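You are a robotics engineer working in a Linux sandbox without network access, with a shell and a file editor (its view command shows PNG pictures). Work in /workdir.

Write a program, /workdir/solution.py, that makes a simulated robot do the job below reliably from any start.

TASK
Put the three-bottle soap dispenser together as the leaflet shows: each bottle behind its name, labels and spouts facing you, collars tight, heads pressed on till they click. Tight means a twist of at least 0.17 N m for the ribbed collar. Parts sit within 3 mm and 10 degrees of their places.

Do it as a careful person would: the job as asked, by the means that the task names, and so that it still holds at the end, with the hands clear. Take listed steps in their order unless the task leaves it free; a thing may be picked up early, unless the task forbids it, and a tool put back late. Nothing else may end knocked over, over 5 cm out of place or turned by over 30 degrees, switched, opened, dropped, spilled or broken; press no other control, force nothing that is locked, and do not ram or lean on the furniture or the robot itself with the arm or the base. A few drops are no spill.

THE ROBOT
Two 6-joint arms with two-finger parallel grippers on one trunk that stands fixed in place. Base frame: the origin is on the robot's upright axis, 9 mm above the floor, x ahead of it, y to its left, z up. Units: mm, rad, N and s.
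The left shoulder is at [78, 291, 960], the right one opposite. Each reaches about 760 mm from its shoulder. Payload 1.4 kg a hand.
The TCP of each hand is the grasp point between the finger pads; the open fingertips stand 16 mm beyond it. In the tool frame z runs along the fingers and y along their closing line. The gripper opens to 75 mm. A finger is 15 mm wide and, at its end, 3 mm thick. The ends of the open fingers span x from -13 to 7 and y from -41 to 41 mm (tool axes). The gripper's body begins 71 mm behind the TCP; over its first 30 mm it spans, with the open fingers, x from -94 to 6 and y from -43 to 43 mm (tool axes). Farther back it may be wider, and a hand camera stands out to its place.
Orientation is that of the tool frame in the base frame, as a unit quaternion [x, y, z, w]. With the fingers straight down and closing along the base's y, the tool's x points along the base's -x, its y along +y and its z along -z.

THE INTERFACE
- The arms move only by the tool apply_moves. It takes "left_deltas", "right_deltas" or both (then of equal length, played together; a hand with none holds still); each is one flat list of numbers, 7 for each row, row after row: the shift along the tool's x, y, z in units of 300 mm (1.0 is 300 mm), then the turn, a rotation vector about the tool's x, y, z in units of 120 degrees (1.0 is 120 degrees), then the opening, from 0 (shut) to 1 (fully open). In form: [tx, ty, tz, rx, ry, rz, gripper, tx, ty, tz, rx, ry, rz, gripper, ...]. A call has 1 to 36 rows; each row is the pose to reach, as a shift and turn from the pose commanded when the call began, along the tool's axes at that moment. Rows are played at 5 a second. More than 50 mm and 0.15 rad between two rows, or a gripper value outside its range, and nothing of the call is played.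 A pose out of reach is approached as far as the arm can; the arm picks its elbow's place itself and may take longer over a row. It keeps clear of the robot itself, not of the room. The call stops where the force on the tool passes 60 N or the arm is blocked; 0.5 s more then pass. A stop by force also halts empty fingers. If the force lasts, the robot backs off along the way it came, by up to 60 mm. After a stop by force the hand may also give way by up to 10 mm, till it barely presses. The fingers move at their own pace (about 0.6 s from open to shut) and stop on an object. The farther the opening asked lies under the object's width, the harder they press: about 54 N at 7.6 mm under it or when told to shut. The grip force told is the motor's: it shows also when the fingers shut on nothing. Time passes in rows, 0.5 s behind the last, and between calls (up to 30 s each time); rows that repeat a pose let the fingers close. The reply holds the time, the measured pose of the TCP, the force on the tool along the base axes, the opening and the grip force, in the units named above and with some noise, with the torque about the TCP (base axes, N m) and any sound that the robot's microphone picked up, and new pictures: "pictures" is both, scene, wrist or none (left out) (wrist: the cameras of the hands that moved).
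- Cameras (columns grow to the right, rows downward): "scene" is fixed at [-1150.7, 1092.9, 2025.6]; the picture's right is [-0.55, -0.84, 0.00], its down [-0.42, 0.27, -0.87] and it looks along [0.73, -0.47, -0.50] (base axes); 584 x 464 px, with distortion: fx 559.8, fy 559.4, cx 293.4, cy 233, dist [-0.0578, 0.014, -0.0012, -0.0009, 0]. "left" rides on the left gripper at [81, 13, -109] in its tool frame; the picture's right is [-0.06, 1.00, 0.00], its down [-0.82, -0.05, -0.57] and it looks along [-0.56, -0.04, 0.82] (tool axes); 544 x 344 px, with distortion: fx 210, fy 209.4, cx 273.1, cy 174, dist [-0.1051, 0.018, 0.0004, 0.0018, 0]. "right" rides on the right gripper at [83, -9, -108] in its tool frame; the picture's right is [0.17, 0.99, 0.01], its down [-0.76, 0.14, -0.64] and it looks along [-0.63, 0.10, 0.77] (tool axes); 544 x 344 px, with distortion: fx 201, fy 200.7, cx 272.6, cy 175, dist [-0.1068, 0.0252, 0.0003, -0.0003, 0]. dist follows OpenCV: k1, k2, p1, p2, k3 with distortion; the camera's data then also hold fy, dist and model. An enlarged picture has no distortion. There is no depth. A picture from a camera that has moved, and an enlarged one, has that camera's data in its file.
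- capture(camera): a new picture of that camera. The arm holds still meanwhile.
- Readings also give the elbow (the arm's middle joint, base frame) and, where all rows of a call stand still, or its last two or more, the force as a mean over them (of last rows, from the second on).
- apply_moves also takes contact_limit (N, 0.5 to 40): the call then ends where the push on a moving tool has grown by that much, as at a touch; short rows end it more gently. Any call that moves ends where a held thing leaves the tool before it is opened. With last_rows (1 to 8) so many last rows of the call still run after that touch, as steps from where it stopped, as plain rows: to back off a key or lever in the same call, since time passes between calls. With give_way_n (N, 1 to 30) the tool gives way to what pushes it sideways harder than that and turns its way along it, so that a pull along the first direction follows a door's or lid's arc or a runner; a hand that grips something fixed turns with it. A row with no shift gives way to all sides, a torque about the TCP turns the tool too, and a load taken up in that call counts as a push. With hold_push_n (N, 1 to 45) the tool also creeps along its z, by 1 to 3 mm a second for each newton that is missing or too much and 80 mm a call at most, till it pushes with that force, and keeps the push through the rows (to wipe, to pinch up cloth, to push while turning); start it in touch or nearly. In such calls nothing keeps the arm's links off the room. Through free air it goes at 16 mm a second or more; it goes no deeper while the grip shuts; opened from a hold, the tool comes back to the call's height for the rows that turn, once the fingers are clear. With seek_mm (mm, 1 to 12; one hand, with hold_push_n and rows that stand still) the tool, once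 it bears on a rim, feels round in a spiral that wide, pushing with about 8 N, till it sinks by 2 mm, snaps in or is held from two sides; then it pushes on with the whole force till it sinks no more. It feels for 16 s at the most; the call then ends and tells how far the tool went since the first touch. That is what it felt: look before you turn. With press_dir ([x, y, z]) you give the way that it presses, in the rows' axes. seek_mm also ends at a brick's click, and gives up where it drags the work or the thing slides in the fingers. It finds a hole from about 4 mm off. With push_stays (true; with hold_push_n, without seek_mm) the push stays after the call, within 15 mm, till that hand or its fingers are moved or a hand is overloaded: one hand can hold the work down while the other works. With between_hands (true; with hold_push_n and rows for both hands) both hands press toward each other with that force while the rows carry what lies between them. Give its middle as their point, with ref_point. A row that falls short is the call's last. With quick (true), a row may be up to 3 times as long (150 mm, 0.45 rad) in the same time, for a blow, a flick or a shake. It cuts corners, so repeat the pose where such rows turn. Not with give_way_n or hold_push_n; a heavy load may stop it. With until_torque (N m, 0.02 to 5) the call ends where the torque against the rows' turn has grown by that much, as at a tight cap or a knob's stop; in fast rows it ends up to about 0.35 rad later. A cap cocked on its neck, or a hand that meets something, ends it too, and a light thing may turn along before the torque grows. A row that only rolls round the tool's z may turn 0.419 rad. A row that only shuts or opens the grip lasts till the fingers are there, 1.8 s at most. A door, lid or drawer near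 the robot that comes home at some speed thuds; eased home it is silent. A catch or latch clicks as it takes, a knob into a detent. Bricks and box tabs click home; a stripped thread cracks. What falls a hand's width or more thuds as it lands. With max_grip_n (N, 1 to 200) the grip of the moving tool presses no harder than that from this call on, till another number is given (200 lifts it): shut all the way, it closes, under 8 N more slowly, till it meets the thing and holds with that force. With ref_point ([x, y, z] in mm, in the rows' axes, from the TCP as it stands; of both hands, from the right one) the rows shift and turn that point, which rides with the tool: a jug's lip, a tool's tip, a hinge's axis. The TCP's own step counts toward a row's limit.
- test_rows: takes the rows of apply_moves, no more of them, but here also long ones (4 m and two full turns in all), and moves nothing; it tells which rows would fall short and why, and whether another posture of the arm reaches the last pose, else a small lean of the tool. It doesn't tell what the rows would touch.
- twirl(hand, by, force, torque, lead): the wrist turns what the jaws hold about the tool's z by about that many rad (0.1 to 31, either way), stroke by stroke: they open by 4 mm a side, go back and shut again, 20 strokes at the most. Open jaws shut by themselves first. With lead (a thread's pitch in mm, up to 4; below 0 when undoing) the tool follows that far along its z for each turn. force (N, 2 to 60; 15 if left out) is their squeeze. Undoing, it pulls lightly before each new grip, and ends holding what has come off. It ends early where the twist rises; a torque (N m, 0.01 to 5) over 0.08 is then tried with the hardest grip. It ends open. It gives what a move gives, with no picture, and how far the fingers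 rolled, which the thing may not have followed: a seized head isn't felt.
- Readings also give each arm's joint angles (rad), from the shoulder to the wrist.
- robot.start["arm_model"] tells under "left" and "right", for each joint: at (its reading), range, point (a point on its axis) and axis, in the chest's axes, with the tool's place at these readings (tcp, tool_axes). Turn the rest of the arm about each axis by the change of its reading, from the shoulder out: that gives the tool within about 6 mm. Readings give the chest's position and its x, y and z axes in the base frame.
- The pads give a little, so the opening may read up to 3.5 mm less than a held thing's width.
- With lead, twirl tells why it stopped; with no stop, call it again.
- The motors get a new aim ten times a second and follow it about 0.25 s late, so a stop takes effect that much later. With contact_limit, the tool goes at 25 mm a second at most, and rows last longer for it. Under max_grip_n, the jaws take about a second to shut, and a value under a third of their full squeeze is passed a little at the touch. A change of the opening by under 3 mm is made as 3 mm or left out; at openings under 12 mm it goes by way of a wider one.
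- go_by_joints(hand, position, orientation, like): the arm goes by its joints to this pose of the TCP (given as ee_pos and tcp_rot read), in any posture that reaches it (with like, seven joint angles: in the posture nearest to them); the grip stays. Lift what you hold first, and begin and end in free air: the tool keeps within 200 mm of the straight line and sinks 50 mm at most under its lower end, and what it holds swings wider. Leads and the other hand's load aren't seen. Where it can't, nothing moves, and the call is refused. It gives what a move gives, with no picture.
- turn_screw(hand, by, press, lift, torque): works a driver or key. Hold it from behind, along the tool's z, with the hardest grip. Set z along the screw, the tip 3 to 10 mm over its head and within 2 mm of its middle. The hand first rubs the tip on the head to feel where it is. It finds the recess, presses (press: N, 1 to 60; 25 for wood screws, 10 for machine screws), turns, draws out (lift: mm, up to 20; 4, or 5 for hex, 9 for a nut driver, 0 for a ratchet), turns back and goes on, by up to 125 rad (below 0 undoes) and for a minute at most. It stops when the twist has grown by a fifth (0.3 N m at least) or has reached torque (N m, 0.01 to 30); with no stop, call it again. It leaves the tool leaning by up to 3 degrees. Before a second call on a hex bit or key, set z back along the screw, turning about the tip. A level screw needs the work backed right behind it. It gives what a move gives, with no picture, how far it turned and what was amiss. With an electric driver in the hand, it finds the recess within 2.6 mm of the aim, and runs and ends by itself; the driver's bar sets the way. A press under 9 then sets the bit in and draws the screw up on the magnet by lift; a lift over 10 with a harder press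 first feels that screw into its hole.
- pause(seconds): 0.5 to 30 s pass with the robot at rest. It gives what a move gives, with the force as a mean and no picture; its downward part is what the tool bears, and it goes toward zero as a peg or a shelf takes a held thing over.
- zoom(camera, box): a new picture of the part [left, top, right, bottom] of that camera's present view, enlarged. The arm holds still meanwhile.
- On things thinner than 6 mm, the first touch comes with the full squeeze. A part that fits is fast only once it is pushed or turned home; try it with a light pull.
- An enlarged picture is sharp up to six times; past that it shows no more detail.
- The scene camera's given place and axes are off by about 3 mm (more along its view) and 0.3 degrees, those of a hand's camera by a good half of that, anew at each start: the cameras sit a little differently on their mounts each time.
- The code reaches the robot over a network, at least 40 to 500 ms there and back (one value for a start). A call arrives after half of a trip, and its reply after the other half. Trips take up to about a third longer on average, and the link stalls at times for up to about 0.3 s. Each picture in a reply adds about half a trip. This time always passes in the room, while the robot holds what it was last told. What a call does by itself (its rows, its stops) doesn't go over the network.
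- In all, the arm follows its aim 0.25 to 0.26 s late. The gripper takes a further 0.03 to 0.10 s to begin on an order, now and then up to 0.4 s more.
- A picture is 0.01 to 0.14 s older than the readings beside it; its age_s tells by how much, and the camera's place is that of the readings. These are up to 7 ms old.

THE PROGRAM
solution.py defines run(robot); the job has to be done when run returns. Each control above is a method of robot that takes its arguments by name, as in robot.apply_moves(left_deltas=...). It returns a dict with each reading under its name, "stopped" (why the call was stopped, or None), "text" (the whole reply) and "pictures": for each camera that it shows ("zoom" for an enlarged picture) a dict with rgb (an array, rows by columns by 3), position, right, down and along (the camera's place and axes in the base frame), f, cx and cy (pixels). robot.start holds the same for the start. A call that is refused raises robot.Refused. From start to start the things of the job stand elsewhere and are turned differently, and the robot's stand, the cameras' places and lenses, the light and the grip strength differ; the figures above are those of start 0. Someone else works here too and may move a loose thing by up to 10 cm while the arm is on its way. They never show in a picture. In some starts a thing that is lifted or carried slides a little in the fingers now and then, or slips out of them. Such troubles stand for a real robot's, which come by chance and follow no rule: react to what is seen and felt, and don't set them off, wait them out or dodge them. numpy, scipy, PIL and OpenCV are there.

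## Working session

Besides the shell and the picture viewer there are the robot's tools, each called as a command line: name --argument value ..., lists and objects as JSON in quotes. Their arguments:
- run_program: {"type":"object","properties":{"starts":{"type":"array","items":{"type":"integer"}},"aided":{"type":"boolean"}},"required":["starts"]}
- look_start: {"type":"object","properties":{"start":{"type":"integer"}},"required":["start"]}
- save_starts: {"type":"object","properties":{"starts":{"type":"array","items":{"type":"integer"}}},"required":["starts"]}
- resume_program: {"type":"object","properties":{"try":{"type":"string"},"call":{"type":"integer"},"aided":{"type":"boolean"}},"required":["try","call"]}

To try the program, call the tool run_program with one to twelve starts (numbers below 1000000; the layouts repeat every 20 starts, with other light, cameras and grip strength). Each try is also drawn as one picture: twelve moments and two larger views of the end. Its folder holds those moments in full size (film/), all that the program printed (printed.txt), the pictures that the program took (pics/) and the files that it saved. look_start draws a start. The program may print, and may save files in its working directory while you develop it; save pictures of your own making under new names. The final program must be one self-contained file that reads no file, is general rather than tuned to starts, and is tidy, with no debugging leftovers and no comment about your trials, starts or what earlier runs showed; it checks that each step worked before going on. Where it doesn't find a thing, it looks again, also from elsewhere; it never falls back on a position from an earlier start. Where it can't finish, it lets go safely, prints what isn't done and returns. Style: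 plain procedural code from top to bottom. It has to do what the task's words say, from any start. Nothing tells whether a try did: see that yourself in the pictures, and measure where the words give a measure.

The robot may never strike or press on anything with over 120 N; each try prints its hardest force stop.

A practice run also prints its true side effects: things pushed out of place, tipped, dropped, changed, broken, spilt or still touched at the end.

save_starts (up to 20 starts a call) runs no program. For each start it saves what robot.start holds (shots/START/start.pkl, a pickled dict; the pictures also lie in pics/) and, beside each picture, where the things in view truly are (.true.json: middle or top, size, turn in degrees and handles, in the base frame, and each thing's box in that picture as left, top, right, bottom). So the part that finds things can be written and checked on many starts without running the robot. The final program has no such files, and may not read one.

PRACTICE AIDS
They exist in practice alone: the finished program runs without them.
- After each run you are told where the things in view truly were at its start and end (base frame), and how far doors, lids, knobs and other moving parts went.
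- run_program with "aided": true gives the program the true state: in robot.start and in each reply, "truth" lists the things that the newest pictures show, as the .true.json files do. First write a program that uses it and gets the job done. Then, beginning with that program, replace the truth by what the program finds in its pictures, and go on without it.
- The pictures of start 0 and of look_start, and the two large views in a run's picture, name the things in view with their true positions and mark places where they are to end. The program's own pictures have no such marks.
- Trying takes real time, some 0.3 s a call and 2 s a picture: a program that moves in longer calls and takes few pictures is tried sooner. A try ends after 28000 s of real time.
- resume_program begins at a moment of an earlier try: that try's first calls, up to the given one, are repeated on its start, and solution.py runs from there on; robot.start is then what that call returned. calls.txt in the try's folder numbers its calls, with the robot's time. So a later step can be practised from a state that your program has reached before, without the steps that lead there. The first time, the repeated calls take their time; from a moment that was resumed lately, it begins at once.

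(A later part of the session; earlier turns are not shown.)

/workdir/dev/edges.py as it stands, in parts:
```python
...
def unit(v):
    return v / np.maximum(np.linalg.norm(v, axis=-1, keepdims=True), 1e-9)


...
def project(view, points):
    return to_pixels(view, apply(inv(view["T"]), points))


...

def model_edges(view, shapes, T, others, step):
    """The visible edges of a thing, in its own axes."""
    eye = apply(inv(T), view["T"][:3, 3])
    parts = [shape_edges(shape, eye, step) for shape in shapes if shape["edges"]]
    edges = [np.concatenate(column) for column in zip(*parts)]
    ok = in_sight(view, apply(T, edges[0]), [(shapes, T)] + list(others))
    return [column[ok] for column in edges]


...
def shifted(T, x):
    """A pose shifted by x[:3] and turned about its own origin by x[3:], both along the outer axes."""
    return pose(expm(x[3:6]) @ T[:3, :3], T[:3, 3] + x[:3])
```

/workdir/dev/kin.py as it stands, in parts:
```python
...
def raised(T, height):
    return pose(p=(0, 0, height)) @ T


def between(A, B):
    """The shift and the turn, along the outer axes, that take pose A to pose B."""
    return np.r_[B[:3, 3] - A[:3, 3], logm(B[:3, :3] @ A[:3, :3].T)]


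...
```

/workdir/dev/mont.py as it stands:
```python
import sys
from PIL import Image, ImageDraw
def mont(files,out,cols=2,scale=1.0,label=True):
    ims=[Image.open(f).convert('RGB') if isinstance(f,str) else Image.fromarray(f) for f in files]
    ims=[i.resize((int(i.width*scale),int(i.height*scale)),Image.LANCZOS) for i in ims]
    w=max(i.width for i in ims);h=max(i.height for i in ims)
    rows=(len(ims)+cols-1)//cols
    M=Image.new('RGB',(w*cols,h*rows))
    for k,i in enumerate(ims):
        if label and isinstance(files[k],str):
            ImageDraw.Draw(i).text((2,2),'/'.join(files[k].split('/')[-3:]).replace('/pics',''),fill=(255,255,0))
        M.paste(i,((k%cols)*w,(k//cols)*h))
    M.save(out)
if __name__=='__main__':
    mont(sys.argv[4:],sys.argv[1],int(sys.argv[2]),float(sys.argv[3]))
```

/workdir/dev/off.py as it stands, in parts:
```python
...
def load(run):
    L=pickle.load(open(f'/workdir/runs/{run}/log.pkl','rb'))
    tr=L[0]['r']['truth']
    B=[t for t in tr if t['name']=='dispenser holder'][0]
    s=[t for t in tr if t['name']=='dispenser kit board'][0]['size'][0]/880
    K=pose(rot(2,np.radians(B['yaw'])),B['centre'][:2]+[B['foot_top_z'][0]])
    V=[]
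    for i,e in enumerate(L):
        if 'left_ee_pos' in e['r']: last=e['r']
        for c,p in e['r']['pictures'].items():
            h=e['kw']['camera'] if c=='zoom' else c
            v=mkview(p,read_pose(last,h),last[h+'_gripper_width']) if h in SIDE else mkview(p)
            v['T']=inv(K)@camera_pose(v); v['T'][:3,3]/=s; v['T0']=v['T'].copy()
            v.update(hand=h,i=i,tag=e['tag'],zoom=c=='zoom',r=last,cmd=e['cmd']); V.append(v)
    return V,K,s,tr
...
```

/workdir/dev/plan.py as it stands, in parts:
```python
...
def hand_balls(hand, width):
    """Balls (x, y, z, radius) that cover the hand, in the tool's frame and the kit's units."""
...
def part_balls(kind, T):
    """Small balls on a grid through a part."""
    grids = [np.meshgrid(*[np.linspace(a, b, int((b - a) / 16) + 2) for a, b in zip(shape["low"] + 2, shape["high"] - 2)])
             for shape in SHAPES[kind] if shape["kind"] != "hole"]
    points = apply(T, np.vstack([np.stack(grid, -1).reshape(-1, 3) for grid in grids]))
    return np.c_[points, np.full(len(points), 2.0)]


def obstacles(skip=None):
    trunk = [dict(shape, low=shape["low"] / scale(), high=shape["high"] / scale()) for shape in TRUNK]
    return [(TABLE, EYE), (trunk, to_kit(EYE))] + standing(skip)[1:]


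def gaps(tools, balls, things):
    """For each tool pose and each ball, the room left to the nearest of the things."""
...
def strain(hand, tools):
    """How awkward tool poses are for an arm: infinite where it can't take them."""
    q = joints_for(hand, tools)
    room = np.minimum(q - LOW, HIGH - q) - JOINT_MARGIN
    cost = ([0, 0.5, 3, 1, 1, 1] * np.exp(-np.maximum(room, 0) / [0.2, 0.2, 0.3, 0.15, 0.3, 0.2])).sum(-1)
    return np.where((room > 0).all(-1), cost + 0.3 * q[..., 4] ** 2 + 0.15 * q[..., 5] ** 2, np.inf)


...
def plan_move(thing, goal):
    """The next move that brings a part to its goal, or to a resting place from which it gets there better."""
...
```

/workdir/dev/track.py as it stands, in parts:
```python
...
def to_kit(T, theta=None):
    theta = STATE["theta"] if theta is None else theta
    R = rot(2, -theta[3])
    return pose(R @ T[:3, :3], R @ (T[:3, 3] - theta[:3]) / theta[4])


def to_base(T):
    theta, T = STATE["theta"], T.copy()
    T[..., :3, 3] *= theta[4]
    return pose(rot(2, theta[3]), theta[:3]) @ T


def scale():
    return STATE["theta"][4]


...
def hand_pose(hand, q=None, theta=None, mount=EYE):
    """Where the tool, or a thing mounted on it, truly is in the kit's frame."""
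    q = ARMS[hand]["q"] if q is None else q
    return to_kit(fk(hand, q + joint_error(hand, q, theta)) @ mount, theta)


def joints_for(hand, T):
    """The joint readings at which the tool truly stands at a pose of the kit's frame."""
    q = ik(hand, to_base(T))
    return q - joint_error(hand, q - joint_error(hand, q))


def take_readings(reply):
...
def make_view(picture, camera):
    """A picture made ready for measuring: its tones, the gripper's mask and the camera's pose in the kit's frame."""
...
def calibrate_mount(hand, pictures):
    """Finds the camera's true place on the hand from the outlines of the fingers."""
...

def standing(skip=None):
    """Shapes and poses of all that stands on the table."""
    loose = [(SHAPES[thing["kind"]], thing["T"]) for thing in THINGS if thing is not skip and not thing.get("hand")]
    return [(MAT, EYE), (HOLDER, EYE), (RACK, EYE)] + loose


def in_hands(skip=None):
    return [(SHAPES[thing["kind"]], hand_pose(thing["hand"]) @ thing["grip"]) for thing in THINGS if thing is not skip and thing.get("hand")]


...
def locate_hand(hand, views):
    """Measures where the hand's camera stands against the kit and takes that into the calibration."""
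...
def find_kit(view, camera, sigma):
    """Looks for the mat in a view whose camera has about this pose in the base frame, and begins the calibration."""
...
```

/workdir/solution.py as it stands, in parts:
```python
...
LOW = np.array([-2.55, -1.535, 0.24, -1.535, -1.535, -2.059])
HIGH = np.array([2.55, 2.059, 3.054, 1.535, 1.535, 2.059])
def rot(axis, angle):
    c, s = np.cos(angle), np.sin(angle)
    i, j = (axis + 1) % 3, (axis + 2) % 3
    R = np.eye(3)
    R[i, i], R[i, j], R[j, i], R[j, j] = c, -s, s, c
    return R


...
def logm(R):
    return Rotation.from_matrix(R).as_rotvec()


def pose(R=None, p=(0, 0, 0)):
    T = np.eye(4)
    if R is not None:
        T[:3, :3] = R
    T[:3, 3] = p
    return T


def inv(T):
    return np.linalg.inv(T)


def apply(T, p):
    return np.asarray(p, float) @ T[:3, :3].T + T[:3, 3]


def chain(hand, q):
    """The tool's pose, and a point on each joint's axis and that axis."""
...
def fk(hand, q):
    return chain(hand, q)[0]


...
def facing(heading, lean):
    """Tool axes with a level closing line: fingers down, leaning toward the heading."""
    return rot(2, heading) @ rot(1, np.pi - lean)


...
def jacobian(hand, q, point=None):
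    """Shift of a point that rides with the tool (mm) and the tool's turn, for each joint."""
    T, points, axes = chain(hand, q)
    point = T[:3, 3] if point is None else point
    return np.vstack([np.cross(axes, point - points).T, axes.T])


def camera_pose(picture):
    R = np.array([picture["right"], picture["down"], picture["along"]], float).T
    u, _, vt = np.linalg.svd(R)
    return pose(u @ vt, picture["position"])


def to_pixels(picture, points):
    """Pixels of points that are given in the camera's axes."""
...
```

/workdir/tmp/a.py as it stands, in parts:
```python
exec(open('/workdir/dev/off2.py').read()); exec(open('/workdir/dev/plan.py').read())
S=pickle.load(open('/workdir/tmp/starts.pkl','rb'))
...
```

```bash
cd /workdir; ls runs/008_start18/pics | head -20;  ls runs/005_start2/pics | wc -l; python3 - <<'E'
import pickle,numpy as np
from PIL import Image
L=pickle.load(open('runs/008_start18/log.pkl','rb'))
print(len(L),[i for i,e in enumerate(L) if e['r']['pictures']])
e=L[57]
for c,p in e['r']['pictures'].items(): print(c,{k:v for k,v in p.items() if k!='rgb'})
print({k:v for k,v in e['r'].items() if k not in('pictures','truth')})
print(L[-5]['r']['text']); print(L[-3]['r']['text'])
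L=pickle.load(open('runs/005_start2/log.pkl','rb'))
print(len(L),sum(len(e['r']['pictures']) for e in L))
print((np.array(Image.open('runs/005_start2/pics/006_left.png'))==L[6]['r']['pictures']['left']['rgb']).all())
E
```

```text
000_left.json
000_left.png
000_right.json
000_right.png
000_scene.json
000_scene.png
078_left.json
078_left.png
080_left.json
080_left.png
081_left.json
081_left.png
082_left.json
082_left.png
083_left.json
083_left.png
084_left.json
084_left.png
085_left.json
085_left.png
152
78 [0, 57, 58, 59, 60, 61, 62, 63, 64, 65, 66, 67, 68, 69, 70, 71, 75]
left {'position': array([287.1, 196.5, 847.6]), 'right': array([ 0.5379,  0.8422, -0.0359]), 'down': array([ 0.4739, -0.2668,  0.8392]), 'along': array([ 0.6972, -0.4685, -0.5427]), 'f': 229.0, 'cx': 275.4, 'cy': 166.7, 'fy': 229.2, 'dist': array([-0.1006,  0.0158,  0.001 ,  0.0019,  0.    ]), 'model': 'radial', 'age_s': 0.048}
{'stopped': None, 'text': "time_s: 156.3\nleft_ee_pos: [391.7, 137.9, 783.0]\nleft_tcp_rot: [0.239, 0.949, -0.047, 0.201]\nleft_ft_force: [-0.4, -1.7, 3.4]\nleft_mean force: [-0.01, -0.71, 2.88]\nleft_ft_torque: [0.09, 0.02, 0.04]\nleft_gripper_width: 75.1\nleft_finger_force: 0.0\nleft_joint angles: [0.454, 0.445, 0.0, 2.149, 0.133, 1.56, -0.038]\nleft_elbow: [179.9, 240.9, 1198.1]\nright_ee_pos: [259.5, -468.2, 1006.2]\nright_tcp_rot: [0.344, 0.937, -0.022, 0.061]\nright_ft_force: [2.4, -1.7, 1.8]\nright_mean force: [3.12, -1.88, 1.87]\nright_ft_torque: [0.01, -0.01, 0.0]\nright_gripper_width: 75.1\nright_finger_force: 0.0\nright_joint angles: [-0.7, 0.009, 0.0, 1.698, 1.304, 1.571, 0.003]\nright_elbow: [77.2, -314.0, 1223.9]\nleft joints allow a turn about the tool's z of: [2.094, -2.094]\nchest position: [0.0, -0.1, 959.9]\nchest axes: [[1.0, 0.0, 0.0], [0.0, 1.0, 0.0], [0.0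, 0.0, 1.0]]", 'time_s': 156.3, 'left_ee_pos': [391.7, 137.9, 783.0], 'left_tcp_rot': [0.239, 0.949, -0.047, 0.201], 'left_ft_force': [-0.4, -1.7, 3.4], 'left_mean force': [-0.01, -0.71, 2.88], 'left_ft_torque': [0.09, 0.02, 0.04], 'left_gripper_width': 75.1, 'left_finger_force': 0.0, 'left_joint angles': [0.454, 0.445, 0.0, 2.149, 0.133, 1.56, -0.038], 'left_elbow': [179.9, 240.9, 1198.1], 'right_ee_pos': [259.5, -468.2, 1006.2], 'right_tcp_rot': [0.344, 0.937, -0.022, 0.061], 'right_ft_force': [2.4, -1.7, 1.8], 'right_mean force': [3.12, -1.88, 1.87], 'right_ft_torque': [0.01, -0.01, 0.0], 'right_gripper_width': 75.1, 'right_finger_force': 0.0, 'right_joint angles': [-0.7, 0.009, 0.0, 1.698, 1.304, 1.571, 0.003], 'right_elbow': [77.2, -314.0, 1223.9], "left joints allow a turn about the tool's z of": [2.094, -2.094], 'chest position': [0.0, -0.1, 959.9], 'chest axes': [[1.0, 0.0, 0.0], [0.0, 1.0, 0.0], [0.0, 0.0, 1.0]]}
time_s: 184.3
left_ee_pos: [391.7, 135.5, 824.6]
left_tcp_rot: [0.24, 0.949, -0.071, 0.193]
left_ft_force: [-0.5, -0.4, -0.2]
left_ft_torque: [0.03, -0.03, -0.03]
left_gripper_width: 75.1
left_finger_force: 0.1
left_joint angles: [0.436, 0.346, 0.0, 2.082, 0.304, 1.504, -0.045]
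left_elbow: [159.0, 253.9, 1207.9]
right_ee_pos: [259.8, -467.8, 1006.1]
right_tcp_rot: [0.344, 0.937, -0.022, 0.061]
right_ft_force: [-0.6, -0.3, 0.2]
right_ft_torque: [0.0, 0.01, -0.02]
right_gripper_width: 75.1
right_finger_force: 0.0
right_joint angles: [-0.698, 0.009, 0.0, 1.698, 1.304, 1.571, 0.003]
right_elbow: [77.2, -314.0, 1223.9]
left joints allow a turn about the tool's z of: [2.094, -2.094]
chest position: [-0.1, 0.0, 960.0]
chest axes: [[1.0, 0.0, 0.0], [0.0, 1.0, 0.0], [0.0, 0.0, 1.0]]
stops so far: 1, the hardest at 60 N
stopped in row 7 (left hand): the force on the tool changed by as much as was asked; the commanded pose now lies on the row's line, as far along as the tool got
time_s: 189.2
left_ee_pos: [396.0, 130.5, 759.2]
left_tcp_rot: [0.241, 0.947, -0.073, 0.201]
left_ft_force: [-1.9, 1.1, 9.1]
left_mean force: [0.1, 0.67, 4.92]
left_ft_torque: [-0.03, -0.08, -0.04]
left_gripper_width: 75.1
left_finger_force: 0.0
left_joint angles: [0.443, 0.529, 0.0, 2.147, 0.04, 1.506, -0.042]
left_elbow: [198.1, 234.0, 1188.2]
right_ee_pos: [259.8, -467.8, 1006.1]
right_tcp_rot: [0.344, 0.937, -0.022, 0.061]
right_ft_force: [0.7, -0.8, 0.2]
right_mean force: [0.0, -0.14, 0.05]
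right_ft_torque: [-0.02, 0.0, 0.03]
right_gripper_width: 75.1
right_finger_force: 0.0
right_joint angles: [-0.698, 0.009, 0.0, 1.698, 1.304, 1.571, 0.003]
right_elbow: [77.2, -314.0, 1223.9]
left joints allow a turn about the tool's z of: [2.094, -2.094]
chest position: [-0.2, 0.0, 960.0]
chest axes: [[1.0, 0.0, 0.0002], [0.0, 1.0, 0.0], [-0.0002, 0.0, 1.0]]
stops so far: 1, the hardest at 60 N
78 76
True
```

```bash
cd /workdir; cat > dev/move.py <<'E'


# How far each joint trails its command through friction, and how stiff it is (N mm per rad).
FRICTION = np.array([0.003, 0.014, 0.010, 0.010, 0.007, 0.008])
STIFFNESS = np.array([80e3, 75e3, 80e3, 10e3, 10e3, 10e3])


class Failed(Exception):
    """A step that has not worked."""


def call(name, **arguments):
    reply = getattr(STATE["robot"], name)(**arguments)
    if "left_ee_pos" in reply:
        take_readings(reply)
    return reply


def divide(hand, path, pace):
    """Cuts a path of joint angles into rows."""
    rows = []
    for a, b in zip(path, path[1:]):
        rates = np.array([jacobian(hand, q) @ (b - a) for q in np.linspace(a, b, 3)])
        count = np.ceil(max(np.linalg.norm(rates[:, :3], axis=1).max() / pace, np.linalg.norm(rates[:, 3:], axis=1).max() / 0.135, 1))
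        rows += list(np.linspace(a, b, int(count) + 1)[1:])
    return rows


def play(hand, path, opening=None, pace=45.0, **options):
    """Commands the arm through a path of joint angles and gives the last reply."""
    arm = ARMS[hand]
    if opening is not None:
        arm["opening"] = min(opening * scale() / 75, 1.0)
    rows = divide(hand, [arm["aim"], *path], pace)
    for begin in range(0, len(rows), 36):
        deltas, origin = [], inv(fk(hand, arm["aim"]))
        for q in rows[begin:begin + 36]:
            step = between(EYE, origin @ fk(hand, q))
            deltas += [*step[:3] / 300, *step[3:] / np.radians(120), arm["opening"]]
        reply = call("apply_moves", **{hand + "_deltas": [float(value) for value in deltas]}, **options)
        if reply["stopped"]:
            arm.update(aim=arm["q"], doubt=1.0)
            raise Failed(reply["stopped"])
        arm["aim"] = q
    return reply


def straight(hand, T, pace=10.0, start=None):
    """Joint angles along a straight way to a pose, each a little ahead so as to make up for friction."""
    start = hand_pose(hand) if start is None else start
    way = between(start, T)
    count = int(max(np.linalg.norm(way[:3]) / pace, np.linalg.norm(way[3:]) / 0.1)) + 1
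    path = joints_for(hand, np.array([shifted(start, way * k / count) for k in range(count + 1)]))
    return list(np.clip(path[1:], LOW + 0.02, HIGH - 0.02) + FRICTION * np.tanh(np.diff(path, axis=0) / 0.0005))


def quiver(q):
    """A fading tremor about some joint angles, after which friction leaves the joints right at them."""
    return [q + FRICTION * [1, 1, -1, 1, 1, 1] * size * (-1) ** k for k, size in enumerate(np.linspace(3, 1, 8))] + [q]


def settle(hand, T, path=None, **options):
    """Brings the tool to rest at a pose in free air, and learns how far its command is off."""
    arm, q = ARMS[hand], joints_for(hand, T)
    play(hand, (straight(hand, T) if path is None else path) + quiver(q), **options)
    arm["aim"] = q + arm["doubt"] * (arm["q"] - q)
    arm["doubt"] = max(arm["doubt"] / (1 + arm["doubt"]), 0.25)


def arm_shapes(hand, q, radius):
    T, points, _ = chain(hand, q)
    ends = [*points[1:5], T[:3, 3]]
    return [([rod(radius, -radius / 2, np.linalg.norm(b - a) / scale() + radius / 2)], to_kit(pose(Rotation.align_vectors(b - a, [0, 0, 1])[0].as_matrix(), a)))
            for a, b in zip(ends, ends[1:])]


def other(hand):
    return "left" if hand == "right" else "right"


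def travel(hand, T, **options):
    """Takes the tool to a pose: straight up as far as needed, across, and straight down."""
    arm = ARMS[hand]
    balls = np.vstack([hand_balls(hand, arm["width"])] + [part_balls(thing["kind"], thing["grip"]) for thing in THINGS if thing.get("hand") == hand])
    things = obstacles() + arm_shapes(other(hand), ARMS[other(hand)]["q"], 70)
    ways = []
    for height in range(0, 381, 30):
        ends = [raised(end, max(height - end[2, 3], 0)) for end in (hand_pose(hand), T)]
        across = list(np.clip(joints_for(hand, np.array(ends)), LOW + 0.02, HIGH - 0.02))
        room = gaps(np.array([hand_pose(hand, q) for q in across[:1] + divide(hand, across, 15)]), balls, things).min()
        ways.append((room, ends, across))
        if room > 22:
            break
    _, ends, across = max(ways, key=lambda way: way[0])
    settle(hand, T, straight(hand, ends[0], 30) + across + straight(hand, T, 25, ends[1]), **options)


def viewpoint(hand, point, distances, busy=(), penalty=lambda eyes: 0):
    """A free pose from which the hand's camera sees a point, clear of the other arm at the given joint angles."""
    eye, sight = ARMS[hand]["mount"][:3, 3] / scale(), np.array([-np.sin(0.4), 0, np.cos(0.4)])
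    tools = np.array([pose(facing(heading, lean), point) @ pose(p=-eye - distance * sight)
                      for heading in np.radians(np.arange(0, 360, 7.5)) for lean in np.arange(-0.3, 1.0, 0.1) for distance in distances])
    costs = strain(hand, tools) + penalty(tools[:, :3, :3] @ eye + tools[:, :3, 3] - point)
    things = obstacles() + [link for q in (ARMS[other(hand)]["q"], *busy) for link in arm_shapes(other(hand), q, 110)]
    able = np.isfinite(costs)
    costs[able] += np.maximum(40 - gaps(tools[able], hand_balls(hand, 75), things).min(-1), 0)
    return tools[costs.argmin()]


def enlarge(view, points):
    """An enlarged picture of the part of a view that holds these points."""
    size = np.array(view["rgb"].shape[1::-1], float)
    pixels = np.clip(project(view, points), 0, size)
    half = size * np.clip((np.ptp(pixels, axis=0) / size).max() + 0.04, 1 / 6, 0.7) / 2
    middle = np.clip((pixels.min(0) + pixels.max(0)) / 2, half, size - half)
    reply = call("zoom", camera=view["camera"], box=[int(value) for value in (*(middle - half), *(middle + half))])
    return dict(make_view(reply["pictures"]["zoom"], view["camera"]), T=view["T"])


def look(hand, *places):
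    """A wide view from a hand and an enlarged one of each set of points, with the camera's pose measured."""
    views = [make_view(call("capture", camera=hand)["pictures"][hand], hand)]
    views += [enlarge(views[0], points) for points in places]
    ARMS[hand]["placed"] = locate_hand(hand, views)
    return views


def where(thing):
    return hand_pose(thing["hand"]) @ thing["grip"] if thing.get("hand") else thing["T"]


def refine(thing, views, sigma, reaches, T=None, frame=None):
    """Lays a part's model on its outlines. Sigma is how far it may shift and turn in a frame, by default its own."""
    T = where(thing) if T is None else T
    frame = T if frame is None else frame
    rest, others = inv(frame) @ T, standing(thing) + in_hands(thing)
    jobs = [{"view": view, "shapes": SHAPES[thing["kind"]], "others": others, "slack": 0.15, "poses": lambda x, view=view: (view["T"], frame @ shifted(EYE, x) @ rest)}
            for view in views]
    x, _, found = fit(jobs, sigma, reaches)
    return jobs[0]["poses"](x)[1], found
E
cat > dev/harness.py <<'E'


import pickle, time, base64, zlib
np.set_printoptions(precision=2, suppress=True, linewidth=220)
class Logged:
    def __init__(self, robot):
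        self.r = robot; self.Refused = robot.Refused; self.start = robot.start; self.n = 0
        self.f = open('log.pkl', 'wb'); self.put('start', {}, robot.start); self.last = robot.start; self.truth = robot.start.get('truth'); self.t = 0
    def put(self, name, kw, r):
        r = dict(r); r['pictures'] = {c: dict(p, rgb=cv2.imencode('.png', p['rgb'])[1].tobytes()) for c, p in r['pictures'].items()}
        pickle.dump((name, kw, r), self.f); self.f.flush()
    def __getattr__(self, name):
        def f(**kw):
            r = getattr(self.r, name)(**kw); self.n += 1; self.put(name, kw, r); self.last = r
            if r.get('truth'): self.truth = r['truth']
            self.t = r.get('time_s', self.t)
            extra = [l for l in r['text'].split('\n') if not l.startswith(('left', 'right', 'chest', 'time_s', 'stops so far'))]
            if extra and name not in ('zoom', 'capture'): note('TEXT', name, extra)
            return r
        return f
def note(*a):
    r = STATE.get('robot')
    print(f'[{r.n} {r.t:.0f}s]', *a, file=open('notes.txt', 'a') if not hasattr(r, 'offline') else None)
def checkpoint(tag):
    r = STATE['robot']; note('CHECKPOINT', tag)
    if not hasattr(r, 'offline'): pickle.dump(({k: v for k, v in STATE.items() if k not in ('robot',)}, {h: {k: v for k, v in a.items() if k != 'views'} for h, a in ARMS.items()}, THINGS), open(f'cp_{r.n}.pkl', 'wb'))
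def restore(robot):
    s, a, t = pickle.loads(zlib.decompress(base64.b64decode(CHECKPOINT)))
    STATE.update(s, robot=robot); ARMS.update(a); THINGS[:] = t
def p6(T): return np.r_[T[:3, 3], np.degrees(logm(T[:3, :3]))]
def true_parts(tr):
    out = []
    if 'K' not in STATE:
        B = [t for t in tr if t['name'] == 'dispenser holder']
        STATE['K'] = pose(rot(2, np.radians(B[0]['yaw'])), B[0]['centre'][:2] + [B[0]['foot_top_z'][0]]) if B else to_base(EYE)
    K = STATE['K']
    for t in tr:
        for n, c in (('bottle', (0, 0, 61)), ('plate', (0, 0, 3)), ('collar', (0, 0, 8)), ('head', (0, -10.5, 10.5)), ('stem', (0, 0, 68.75))):
            if n in t['name'] and ('square' in t['name'] or n != 'bottle'):
                T = pose(K[:3, :3].T @ rot(2, np.radians(t['yaw'])), apply(inv(K), t['centre']) / scale()) @ pose(p=-np.array(c))
                out.append(dict(kind=n, T=T, name=t['name'], tilt=t['tilt']))
    return out
def tell(kind):
    for t in true_parts(STATE['robot'].truth):
        if t['kind'] == kind and abs(t['T'][0, 3]) < 130: note('   true', t['name'], p6(t['T'])[[0, 1, 2, 5]], t['tilt'])
E
cat > dev/build.py <<'E'
import sys,base64,zlib,re
mods=['kin','cam','edges','kit','track','plan','move']+sys.argv[1].split(',')
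src=''.join(open(f'/workdir/dev/{m}.py').read() for m in mods)
if len(sys.argv)>2: src+='\nCHECKPOINT=%r\n'%base64.b64encode(zlib.compress(open(sys.argv[2],'rb').read()))
open('/workdir/solution.py','w').write(src); compile(src,'s','exec')
E
cat > dev/replay.py <<'E'
import pickle,sys,cv2,numpy as np
sys.path.insert(0,'/workdir/dev')
from mont import mont
class Stop(BaseException): pass
def entries(run):
    f=open(f'/workdir/runs/{run}/log.pkl','rb'); out=[]
    while True:
        try: out.append(pickle.load(f))
        except Exception: return out
def dec(r): return dict(r,pictures={c:dict(p,rgb=cv2.imdecode(np.frombuffer(p['rgb'],np.uint8),1)) for c,p in r['pictures'].items()})
class Fake:
    offline=True
    class Refused(Exception): pass
    def __init__(s,run,until=10**9): s.L=entries(run); s.n=0; s.t=0; s.start=dec(s.L[0][2]); s.until=until; s.truth=s.start.get('truth')
    def __getattr__(s,name):
        def f(**kw):
            if s.n>=min(s.until,len(s.L)-1): raise Stop()
            s.n+=1; nm,k,r=s.L[s.n]
            if nm!=name: print('DIVERGED at',s.n,nm,name); raise Stop()
            s.t=r.get('time_s',s.t); s.truth=r.get('truth') or s.truth; s.last=dec(r); return s.last
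        return f
def replay(run,until=10**9,src=None,quiet=True,patch=None):
    g={}; fn=src or f'/workdir/runs/{run}/solution.py'; exec(compile(open(fn).read(),fn,'exec'),g); g['Logged']=lambda r:r
    if quiet: g['note']=lambda *a:None
    if patch: patch(g)
    try: g['run'](Fake(run,until))
    except Stop as e:
        tb=e.__traceback__; g['frames']={}
        while tb: g['frames'][tb.tb_frame.f_code.co_name]=tb.tb_frame.f_locals; tb=tb.tb_next
    return g
def draw(g,v,things=None,k=1,col=(255,0,255),im=None):
    things=g['standing']()+g['in_hands']() if things is None else things
    im=cv2.resize(v['rgb'],None,fx=k,fy=k,interpolation=cv2.INTER_CUBIC) if im is None else im
    for i,(sh,T) in enumerate(things):
        e=g['model_edges'](v,sh,T,things[:i]+things[i+1:],5*np.linalg.norm(v['T'][:3,3]-T[:3,3])/v['f'])
        for u in (g['project'](v,g['apply'](T,e[0]))+.5)*k: im[int(u[1]),int(u[0])]=col
    return im
if __name__=='__main__':
    L=entries(sys.argv[1]); ims=[]
    for a in sys.argv[2:]:
        lo,hi=(a.split('-')*2)[:2]
        for i in range(int(lo),min(int(hi)+1,len(L))):
            for c,p in dec(L[i][2])['pictures'].items():
                im=p['rgb'].copy(); cv2.putText(im,f"{i} {L[i][1].get('camera',c)}",(3,14),0,.5,(255,255,0),1); ims.append(im)
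    mont(ims,'/workdir/tmp/a.png',3 if len(ims)>4 else 2,1.0 if len(ims)<=9 else .7)
E
cat > dev/e1.py <<'E'


def begin(robot):
    STATE.clear(); THINGS.clear(); STATE["robot"] = robot
    ARMS.update(left={}, right={}); take_readings(robot.start)
    scene = make_view(robot.start["pictures"]["scene"], "scene")
    find_kit(scene, camera_pose(scene), (4, 0.006)); STATE["scene"] = scene["T"]
    for hand, arm in ARMS.items():
        arm.update(aim=arm["q"], doubt=1.0, opening=1.0)
        pic = robot.start["pictures"][hand]
        zooms = []
        for side in (-1, 1):
            u = to_pixels(pic, apply(inv(camera_pose(pic)) @ arm["read"], (-5, side * 40, 0)))
            u = np.clip(u, [91, 58], [453, 286])
            zooms.append(call("zoom", camera=hand, box=[int(u[0] - 90), int(u[1] - 57), int(u[0] + 90), int(u[1] + 57)])["pictures"]["zoom"])
        calibrate_mount(hand, [pic] + zooms)
        note(hand, locate_hand(hand, [make_view(pic, hand)]))
    def add():
        for t in true_parts(robot.truth):
            t["T"][2, 3] = {"plate": 12, "stem": 5}.get(t["kind"], 0)
            if all(np.linalg.norm(t["T"][:3, 3] - o["T"][:3, 3]) > 5 for o in THINGS): THINGS.append(t)
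    add()
    for hand, x in (("right", 280), ("left", -250)):
        travel(hand, viewpoint(hand, np.array([x, 0, 50]), (330, 400), penalty=lambda e: -3 * unit(e)[:, 2]))
        look(hand); add(); note(hand, ARMS[hand]["placed"], p6(hand_pose(hand)))
    note(len(THINGS))

def corners(kind, T):
    return part_balls(kind, T)[:, :3]

def watch(hand, point, busy, heading):
    side = np.array([-np.sin(heading), np.cos(heading), 0])
    travel(hand, viewpoint(hand, point, (280, 350, 420, 500, 600, 700), busy, lambda e: np.linalg.norm(e, axis=1) / 200 - 1.5 * np.abs(unit(e) @ side) + 2 * (unit(e)[:, 2] - 0.5) ** 2))

def take(thing, plan):
    hand, kind = plan["hand"], thing["kind"]
    travel(hand, raised(thing["T"] @ plan["tool"], 45), opening=plan["opening"])
    for k in range(2):
        views = look(hand, corners(kind, thing["T"]))
        T, found = refine(thing, views, [5, 5, .05, 1e-3, 1e-3, .1 if kind in ("bottle", "head", "plate") else 1e-4], [16, 8, 4, 2] if k == 0 else [8, 4, 2])
        note('refine', ARMS[hand]["placed"], p6(inv(thing["T"]) @ T), found.tolist())
        thing["T"] = T
        miss = between(hand_pose(hand), T @ plan["tool"]); note('miss', miss * [1, 1, 1, 57, 57, 57])
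        if np.linalg.norm(miss[:3]) > 1.5: settle(hand, T @ plan["tool"])
    play(hand, [ARMS[hand]["aim"]] * 4, opening=0, max_grip_n=200)
    grip = inv(hand_pose(hand)) @ thing["T"]
    thing.update(hand=hand, grip=grip)
    note('closed', ARMS[hand]["width"] / scale(), STATE["robot"].last[hand + "_finger_force"], p6(grip @ plan["tool"]))

def pad_frame(thing):
    T, tool = where(thing), hand_pose(thing["hand"])
    y = tool[:3, 1]; x = unit(np.cross(y, T[:3, 2]))
    return pose(np.array([x, y, np.cross(x, y)]).T, apply(tool, PAD / scale()))

def measure(thing, points, sigma=(2, 1, 2, .02, .05, .04)):
    hand = thing["hand"]
    own = look(hand, points); far = look(other(hand), points)
    for name, views in (('own', own), ('far', far), ('both', own + far)):
        T, found = refine(thing, views, sigma, [10, 5, 3, 2], frame=pad_frame(thing))
        note('  ', name, p6(T), found.tolist())
    note('   was', p6(where(thing)), ARMS[hand]["placed"], ARMS[other(hand)]["placed"]); tell(thing["kind"])
    thing["grip"] = inv(hand_pose(hand)) @ T

def fetch(thing, goal, hover):
    while True:
        plan = plan_move(thing, goal); hand = plan["hand"]
        note('PLAN', thing["name"], hand, plan["cost"], plan["lean"], plan["last"], p6(plan["to"]))
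        tool = plan["to"] @ plan["tool"]
        watch(other(hand), plan["to"][:3, 3] + [0, 0, 50], [joints_for(hand, raised(T @ plan["tool"], z)) for T in (thing["T"], plan["to"]) for z in (0, 130)], np.arctan2(-tool[0, 1], tool[1, 1]))
        take(thing, plan)
        play(hand, straight(hand, raised(hand_pose(hand), LIFT[thing["kind"]]), 10))
        travel(hand, raised(plan["to"], hover if plan["last"] else 20) @ inv(thing["grip"]))
        measure(thing, corners(thing["kind"], where(thing)))
        if plan["last"]: return plan
        settle(hand, raised(plan["to"], 3) @ inv(thing["grip"]))
        play(hand, straight(hand, raised(plan["to"], -2) @ inv(thing["grip"]), 2))
        let_go(thing, plan); thing["T"] = plan["to"]; thing["rests"] = thing.get("rests", 0) + 1

def let_go(thing, plan):
    hand = thing["hand"]; thing.update(T=where(thing), hand=None)
    play(hand, [ARMS[hand]["q"]] * 2); play(hand, [ARMS[hand]["aim"]] * 3, opening=plan["opening"] - 6)
    play(hand, straight(hand, raised(hand_pose(hand), 45), 10))

def run(robot):
    robot = Logged(robot); begin(robot)
    for name, x in (("body", 68), ("cond", 0), ("sham", -68)):
        thing = [t for t in THINGS if name in t["name"]][0]
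        goal = pose(p=(x, 0, FLOOR_Z))
        plan = fetch(thing, goal, 34 + 15); hand = plan["hand"]
        settle(hand, raised(goal, 34 + 4) @ inv(thing["grip"]))
        measure(thing, apply(goal, [(a, b, z) for a in (-35, 35) for b in (-35, 35) for z in (25, 80)]))
        checkpoint('over pocket')
        for k in range(4):
            settle(hand, raised(goal, 34 + 3) @ inv(thing["grip"])); note('hover', p6(where(thing)))
            play(hand, straight(hand, raised(goal, 34 - 8) @ inv(thing["grip"]), 2)); note('down', p6(where(thing)), ARMS[hand]["force"])
            q = joints_for(hand, raised(goal, 34 - 8) @ inv(thing["grip"]))
            play(hand, quiver(q)); note('quiver', p6(where(thing)), ARMS[hand]["force"])
            if where(thing)[2, 3] < 42: break
            measure(thing, apply(goal, [(a, b, z) for a in (-35, 35) for b in (-35, 35) for z in (25, 80)]))
        else: return
        play(hand, straight(hand, raised(goal, -3) @ inv(thing["grip"]), 4)); note('down', p6(where(thing)), ARMS[hand]["force"])
        play(hand, quiver(joints_for(hand, raised(goal, -3) @ inv(thing["grip"])))); note('quiver', p6(where(thing)), ARMS[hand]["force"])
        let_go(thing, plan); thing["T"] = goal; look(hand); tell("bottle")
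        checkpoint('placed')
E
python3 dev/build.py harness,e1
```

```text
(no output)
```

run_program --starts '[0,8,17]' --aided true

```text
start 0: the program ran to its end; ended at 198 s after 94 calls; force stops 0; side effects: none; picture: runs/009_start0/film.png
truly, at the start (base frame, mm): square shampoo bottle middle [453.0, 461.0, 795.0], turned -34.0 degrees; pump stem middle [568.0, -120.0, 807.0], turned 73.0 degrees; square conditioner bottle middle [403.0, 322.0, 795.0], turned 21.0 degrees; pump stem middle [566.0, -165.0, 807.0], turned -64.0 degrees; square body soap bottle middle [450.0, 394.0, 795.0], turned 165.0 degrees; pump stem middle [563.0, -209.0, 807.0], turned -93.0 degrees; neck plate middle [605.0, 389.0, 752.0], turned 84.0 degrees; ribbed collar middle [462.0, -94.0, 746.0], turned 135.0 degrees; pump head middle [378.0, -98.0, 748.0], turned 104.0 degrees; ribbed collar middle [436.0, -191.0, 746.0], turned 60.0 degrees; pump head middle [377.0, -155.0, 748.0], turned -132.0 degrees; ribbed collar middle [471.0, -224.0, 746.0], turned 38.0 degrees; pump head middle [355.0, -223.0, 748.0], turned -155.0 degrees; dispenser holder middle [479.0, 121.0, 799.0], turned -93.0 degrees; dispenser kit board middle [479.0, 121.0, 786.0], turned -93.0 degrees
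truly, at the end (base frame, mm): square shampoo bottle middle [483.0, 184.0, 809.0], turned -93.0 degrees; pump stem middle [568.0, -120.0, 807.0], turned 73.0 degrees; square conditioner bottle middle [480.0, 121.0, 809.0], turned -94.0 degrees; pump stem middle [566.0, -165.0, 807.0], turned -64.0 degrees; square body soap bottle middle [476.0, 57.0, 809.0], turned -95.0 degrees; pump stem middle [563.0, -209.0, 807.0], turned -93.0 degrees; neck plate middle [605.0, 389.0, 752.0], turned 84.0 degrees; ribbed collar middle [462.0, -94.0, 746.0], turned 135.0 degrees; pump head middle [378.0, -98.0, 748.0], turned 104.0 degrees; ribbed collar middle [436.0, -191.0, 746.0], turned 60.0 degrees; pump head middle [377.0, -155.0, 748.0], turned -132.0 degrees; ribbed collar middle [471.0, -224.0, 746.0], turned 38.0 degrees; pump head middle [355.0, -223.0, 748.0], turned -155.0 degrees; dispenser holder middle [479.0, 121.0, 799.0], turned -93.0 degrees; dispenser kit board middle [479.0, 121.0, 786.0], turned -93.0 degrees; dispenser leaflet middle [824.0, 160.0, 864.0], turned -78.0 degrees
truly, parts that move: blue welcome box left inner wall turns from 90 (shut) to 0 (open) degrees: -0 at the start, -0 to -0 on the way, -0 at the end
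4  0.03  0.02] [0.  0.2 3.4]
[61 132s] quiver [-0.27  1.04 12.8   0.2  -0.03  0.11] [ 6.9 -2.7  1.9]
[65 137s]    true square conditioner bottle [-0.06  1.07 15.04 -1.  ] 0
[65 137s]    true square body soap bottle [68.61  0.38 15.04 -2.  ] 0
[65 137s] CHECKPOINT placed
[65 137s] PLAN square shampoo bottle left 0.3824896932782523 0.2999999999999998 True [-68.   0.  13.   0.   0.   0.]
[69 148s] refine True [-0.41  0.79 -0.    0.01  0.02 -1.64] [[94, 101], [232, 268]]
[69 148s] miss [ -5.73  -2.4  -45.44  -0.33   0.64  -1.45]
[72 154s] refine True [-0.16  0.04 -0.    0.01  0.01 -0.37] [[103, 115], [177, 256]]
[72 154s] miss [-0.84 -1.73 -0.78 -0.41  0.22 -0.28]
[74 160s] closed 21.41536072116006 53.8 [-0.61  0.48  0.31 -0.14 -0.11 -0.  ]
[80 169s]    own [-71.42  -0.91  59.9   -0.42   0.4   -0.26] [[77, 87], [186, 205]]
[80 169s]    far [-70.15  -1.38  60.67  -0.17  -0.36   1.03] [[35, 67], [129, 217]]
[80 169s]    both [-71.51  -1.44  60.64  -0.21   0.34   0.07] [[79, 87], [172, 205], [36, 67], [129, 217]]
[80 169s]    was [-71.68  -0.28  60.26  -0.13   0.38   0.35] True True
[80 169s]    true square shampoo bottle [-70.76  -0.49  61.11   2.  ] 0
[80 169s]    true square conditioner bottle [-0.06  1.07 15.05 -1.  ] 0
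[80 169s]    true square body soap bottle [68.62  0.38 15.05 -2.  ] 0
[85 176s]    own [-68.39  -0.16  47.97  -0.83   0.27   1.14] [[73, 84], [149, 160]]
[85 176s]    far [-66.91  -0.52  48.73  -0.12  -0.75   0.82] [[33, 65], [68, 74]]
[85 176s]    both [-68.28  -0.47  48.16  -0.88   0.13   1.53] [[75, 84], [153, 162], [35, 64], [63, 74]]
[85 176s]    was [-68.69  -0.8   49.94  -0.1    0.01   0.09] True True
[85 176s]    true square shampoo bottle [-67.63   0.75  49.35   2.  ] 0
[85 176s]    true square conditioner bottle [-0.06  1.07 15.07 -1.  ] 0
[85 176s]    true square body soap bottle [68.64  0.38 15.07 -2.  ] 0
[85 176s] CHECKPOINT over pocket
[86 182s] hover [-68.2   -0.86  50.36  -0.19   0.05  -0.09]
[87 184s] down [-67.83  -0.5   39.46  -0.2    0.14  -0.06] [-1.8  0.5  1.2]
[88 187s] quiver [-68.1    0.2   38.28   0.02   0.01  -0.08] [0.2 0.5 0.2]
[89 190s] down [-67.92  -0.01  12.42   0.07   0.06  -0.12] [0.  0.5 2.7]
[90 192s] quiver [-68.02   0.4   12.97   0.2    0.01   0.02] [ 0.5 -0.1  1.7]
[94 197s]    true square shampoo bottle [-67.64   0.75  15.08   0.  ] 0
[94 197s]    true square conditioner bottle [-0.06  1.07 15.08 -1.  ] 0
[94 197s]    true square body soap bottle [68.65  0.38 15.08 -2.  ] 0
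[94 197s] CHECKPOINT placed

start 8: the program ran to its end; ended at 210 s after 114 calls; force stops 0; side effects: none; picture: runs/009_start8/film.png
truly, at the start (base frame, mm): square shampoo bottle middle [511.0, 342.0, 802.0], turned 147.0 degrees; pump stem middle [614.0, -175.0, 815.0], turned -170.0 degrees; square conditioner bottle middle [510.0, 464.0, 802.0], turned 156.0 degrees; pump stem middle [610.0, -222.0, 815.0], turned 59.0 degrees; square body soap bottle middle [474.0, 246.0, 802.0], turned -157.0 degrees; pump stem middle [605.0, -268.0, 815.0], turned 124.0 degrees; neck plate middle [667.0, 346.0, 758.0], turned 104.0 degrees; ribbed collar middle [495.0, -122.0, 751.0], turned -28.0 degrees; pump head middle [441.0, -162.0, 754.0], turned 160.0 degrees; ribbed collar middle [504.0, -207.0, 751.0], turned 103.0 degrees; pump head middle [407.0, -220.0, 754.0], turned 132.0 degrees; ribbed collar middle [467.0, -283.0, 751.0], turned -71.0 degrees; pump head middle [392.0, -272.0, 754.0], turned 28.0 degrees; dispenser holder middle [532.0, 78.0, 806.0], turned -96.0 degrees; dispenser kit board middle [532.0, 78.0, 793.0], turned -96.0 degrees
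truly, at the end (base frame, mm): square shampoo bottle middle [539.0, 144.0, 816.0], turned -95.0 degrees; pump stem middle [614.0, -175.0, 815.0], turned -170.0 degrees; square conditioner bottle middle [532.0, 78.0, 816.0], turned -95.0 degrees; square body soap bottle middle [526.0, 13.0, 816.0], turned -94.0 degrees; neck plate middle [667.0, 346.0, 758.0], turned 104.0 degrees; ribbed collar middle [495.0, -122.0, 751.0], turned -28.0 degrees; pump head middle [441.0, -162.0, 754.0], turned 160.0 degrees; pump head middle [407.0, -220.0, 754.0], turned 132.0 degrees; ribbed collar middle [467.0, -283.0, 751.0], turned -71.0 degrees; pump head middle [392.0, -272.0, 754.0], turned 28.0 degrees; dispenser holder middle [532.0, 78.0, 806.0], turned -96.0 degrees; dispenser kit board middle [532.0, 78.0, 793.0], turned -96.0 degrees; dispenser leaflet middle [888.0, -22.0, 868.0], turned -115.0 degrees
  3.4]
[81 153s] quiver [ 0.12  0.21 12.98  0.15 -0.04  0.06] [1.2 0.4 0.5]
[85 157s]    true square conditioner bottle [ 0.    0.   14.02  1.  ] 0
[85 157s]    true square body soap bottle [67.07  0.85 14.02  2.  ] 0
[85 157s] CHECKPOINT placed
[85 157s] PLAN square shampoo bottle left 2.5550583719327724 0.4999999999999998 True [-68.   0.  13.   0.   0.   0.]
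[89 169s] refine True [-0.23 -0.32 -0.   -0.    0.01  3.25] [[85, 109], [163, 228]]
[89 169s] miss [ -2.63  -1.01 -47.04  -0.19   0.27   3.02]
[92 173s] refine True [-0.23 -0.09 -0.01 -0.01  0.02 -0.27] [[81, 121], [143, 220]]
[92 173s] miss [-0.97 -0.17 -0.47 -0.06  0.12 -0.29]
[93 176s] closed 22.60649623753831 58.8 [0.71 0.22 0.21 0.17 0.07 0.31]
[100 187s]    own [-68.02   1.37  60.34   0.32   0.06   0.24] [[78, 99], [142, 186]]
[100 187s]    far [-66.71  -0.55  61.81  -0.2   -0.43  -3.57] [[46, 69], [153, 236]]
[100 187s]    both [-66.37  -0.48  61.09  -0.04  -0.31  -3.64] [[71, 100], [122, 188], [38, 69], [129, 235]]
[100 187s]    was [-67.29  -1.47  61.51  -0.24   0.03  -0.21] True True
[100 187s]    true square shampoo bottle [-67.08  -0.85  61.3   -3.  ] 0
[100 187s]    true square conditioner bottle [ 0.    0.   14.03  1.  ] 0
[100 187s]    true square body soap bottle [67.08  0.85 14.03  2.  ] 0
[105 192s]    own [-69.53   0.63  49.6   -1.17  -0.68   0.07] [[81, 100], [110, 135]]
[105 192s]    far [-67.37   0.3   51.35  -0.1   -0.47  -0.94] [[30, 68], [80, 90]]
[105 192s]    both [-68.93   0.28  50.83  -0.67  -0.23  -0.73] [[89, 101], [81, 136], [31, 68], [63, 89]]
[105 192s]    was [-68.56   0.69  51.57   0.08   0.09  -0.13] True True
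[105 192s]    true square shampoo bottle [-68.23   0.06  52.08   0.  ] 0
[105 192s]    true square conditioner bottle [ 0.    0.   14.05  1.  ] 0
[105 192s]    true square body soap bottle [67.1   0.85 14.05  2.  ] 0
[105 192s] CHECKPOINT over pocket
[106 196s] hover [-68.52  -0.01  47.94  -0.05   0.14   0.13]
[107 198s] down [-67.64   0.3   37.31  -0.01  -0.06  -0.02] [ 5.3 -2.7  0.1]
[108 200s] quiver [-68.15   0.5   38.48   0.11  -0.03   0.2 ] [ 5.6 -3.3  1. ]
[109 203s] down [-68.45   0.8   12.8    0.04   0.11   0.13] [-1.7  0.8  2. ]
[110 205s] quiver [-68.99   1.07  14.15   0.23   0.04   0.13] [ 2.5 -1.5 -0.3]
[114 209s]    true square shampoo bottle [-68.23   0.06  14.05   1.  ] 0
[114 209s]    true square conditioner bottle [ 0.    0.   14.05  1.  ] 0
[114 209s]    true square body soap bottle [67.1   0.85 14.05  2.  ] 0
[114 209s] CHECKPOINT placed

start 17: the program ran to its end; ended at 197 s after 108 calls; force stops 0; side effects: none; picture: runs/009_start17/film.png
truly, at the start (base frame, mm): square shampoo bottle middle [64.0, 589.0, 800.0], turned -166.0 degrees; pump stem middle [559.0, 311.0, 813.0], turned 129.0 degrees; square conditioner bottle middle [127.0, 519.0, 800.0], turned -68.0 degrees; pump stem middle [590.0, 276.0, 813.0], turned -117.0 degrees; square body soap bottle middle [37.0, 666.0, 800.0], turned -166.0 degrees; pump stem middle [622.0, 240.0, 813.0], turned -72.0 degrees; neck plate middle [204.0, 710.0, 755.0], turned 132.0 degrees; ribbed collar middle [447.0, 246.0, 748.0], turned 134.0 degrees; pump head middle [397.0, 180.0, 750.0], turned -141.0 degrees; ribbed collar middle [487.0, 198.0, 748.0], turned 56.0 degrees; pump head middle [437.0, 153.0, 750.0], turned 179.0 degrees; ribbed collar middle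 [575.0, 142.0, 748.0], turned 42.0 degrees; pump head middle [489.0, 65.0, 750.0], turned 132.0 degrees; dispenser holder middle [311.0, 425.0, 804.0], turned -48.0 degrees; dispenser kit board middle [311.0, 425.0, 790.0], turned -48.0 degrees
truly, at the end (base frame, mm): square shampoo bottle middle [267.0, 476.0, 814.0], turned -48.0 degrees; pump stem middle [559.0, 311.0, 813.0], turned 129.0 degrees; square conditioner bottle middle [312.0, 425.0, 814.0], turned -48.0 degrees; pump stem middle [590.0, 276.0, 813.0], turned -117.0 degrees; square body soap bottle middle [356.0, 375.0, 814.0], turned -49.0 degrees; pump stem middle [622.0, 240.0, 813.0], turned -72.0 degrees; neck plate middle [204.0, 710.0, 755.0], turned 132.0 degrees; ribbed collar middle [447.0, 246.0, 748.0], turned 134.0 degrees; pump head middle [397.0, 180.0, 750.0], turned -141.0 degrees; ribbed collar middle [487.0, 198.0, 748.0], turned 56.0 degrees; pump head middle [437.0, 153.0, 750.0], turned 179.0 degrees; ribbed collar middle [575.0, 142.0, 748.0], turned 42.0 degrees; pump head middle [489.0, 65.0, 750.0], turned 132.0 degrees; dispenser holder middle [311.0, 425.0, 804.0], turned -48.0 degrees; dispenser kit board middle [311.0, 425.0, 790.0], turned -48.0 degrees; dispenser leaflet middle [543.0, 662.0, 865.0], turned -45.0 degrees
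 -0.7  2.8]
[76 141s] quiver [ 0.58 -0.05 12.01  0.03 -0.13 -0.05] [-3.8 -2.5 -0.6]
[80 145s]    true square conditioner bottle [ 0.68  0.76 14.6   0.  ] 0
[80 145s]    true square body soap bottle [68.72 -0.02 14.6  -1.  ] 0
[80 145s] CHECKPOINT placed
[80 145s] PLAN square shampoo bottle left 2.0304006740264833 -1.1102230246251565e-16 True [-68.   0.  13.   0.   0.   0.]
[84 156s] refine True [-0.79  0.39  0.   -0.03  0.01  0.18] [[86, 107], [281, 341]]
[84 156s] miss [ -2.73  -1.14 -44.6   -0.19   1.06   0.5 ]
[87 161s] refine True [-0.5  -0.03 -0.   -0.01  0.02 -0.24] [[66, 109], [241, 296]]
[87 161s] miss [-0.54  0.38 -0.26  0.04  0.26 -0.16]
[88 163s] closed 22.056123473451155 52.4 [ 0.21  0.7   0.24 -0.21  0.17  0.15]
[94 173s]    own [-71.58   0.45  61.29  -0.34  -0.04   0.87] [[65, 90], [205, 247]]
[94 173s]    far [-69.69   0.86  61.61  -0.23  -0.52   0.22] [[40, 57], [165, 202]]
[94 173s]    both [-71.56   0.42  61.61  -0.32  -0.02   0.71] [[65, 90], [206, 249], [27, 57], [142, 205]]
[94 173s]    was [-72.31   0.91  61.82   0.03   0.5    0.52] True True
[94 173s]    true square shampoo bottle [-72.39   1.99  63.55   1.  ] 1
[94 173s]    true square conditioner bottle [ 0.68  0.76 14.55  0.  ] 0
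[94 173s]    true square body soap bottle [68.68 -0.02 14.55 -1.  ] 0
[99 178s]    own [-67.97  -0.35  49.2   -0.23   0.03   0.37] [[70, 90], [198, 215]]
[99 178s]    far [-69.07   0.49  49.59   0.48   0.55   0.26] [[46, 74], [88, 99]]
[99 178s]    both [-67.96  -0.4   49.68  -0.17   0.13   0.18] [[71, 90], [200, 215], [52, 74], [92, 99]]
[99 178s]    was [-68.11  -0.37  50.18  -0.08   0.09  -0.08] True True
[99 178s]    true square shampoo bottle [-67.99   0.77  52.32   0.  ] 1
[99 178s]    true square conditioner bottle [ 0.68  0.76 14.55  0.  ] 0
[99 178s]    true square body soap bottle [68.68 -0.02 14.55 -1.  ] 0
[99 178s] CHECKPOINT over pocket
[100 183s] hover [-68.02  -2.66  48.76  -0.38  -0.02  -0.06]
[101 185s] down [-67.95  -0.3   37.62  -0.3    0.07   0.02] [2.  2.8 1.9]
[102 187s] quiver [-68.91  -0.05  38.75   0.05   0.09  -0.1 ] [ 0.7 -0.8  0. ]
[103 190s] down [-67.96   0.23  12.14  -0.14   0.02   0.14] [-0.9  1.8  3.9]
[104 192s] quiver [-68.3    0.51  12.25   0.08  -0.02   0.06] [ 0.2 -0.6  0.6]
[108 197s]    true square shampoo bottle [-68.75   1.46  14.55   0.  ] 0
[108 197s]    true square conditioner bottle [ 0.68  0.76 14.55  0.  ] 0
[108 197s]    true square body soap bottle [68.68 -0.02 14.55 -1.  ] 0
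[108 197s] CHECKPOINT placed
```

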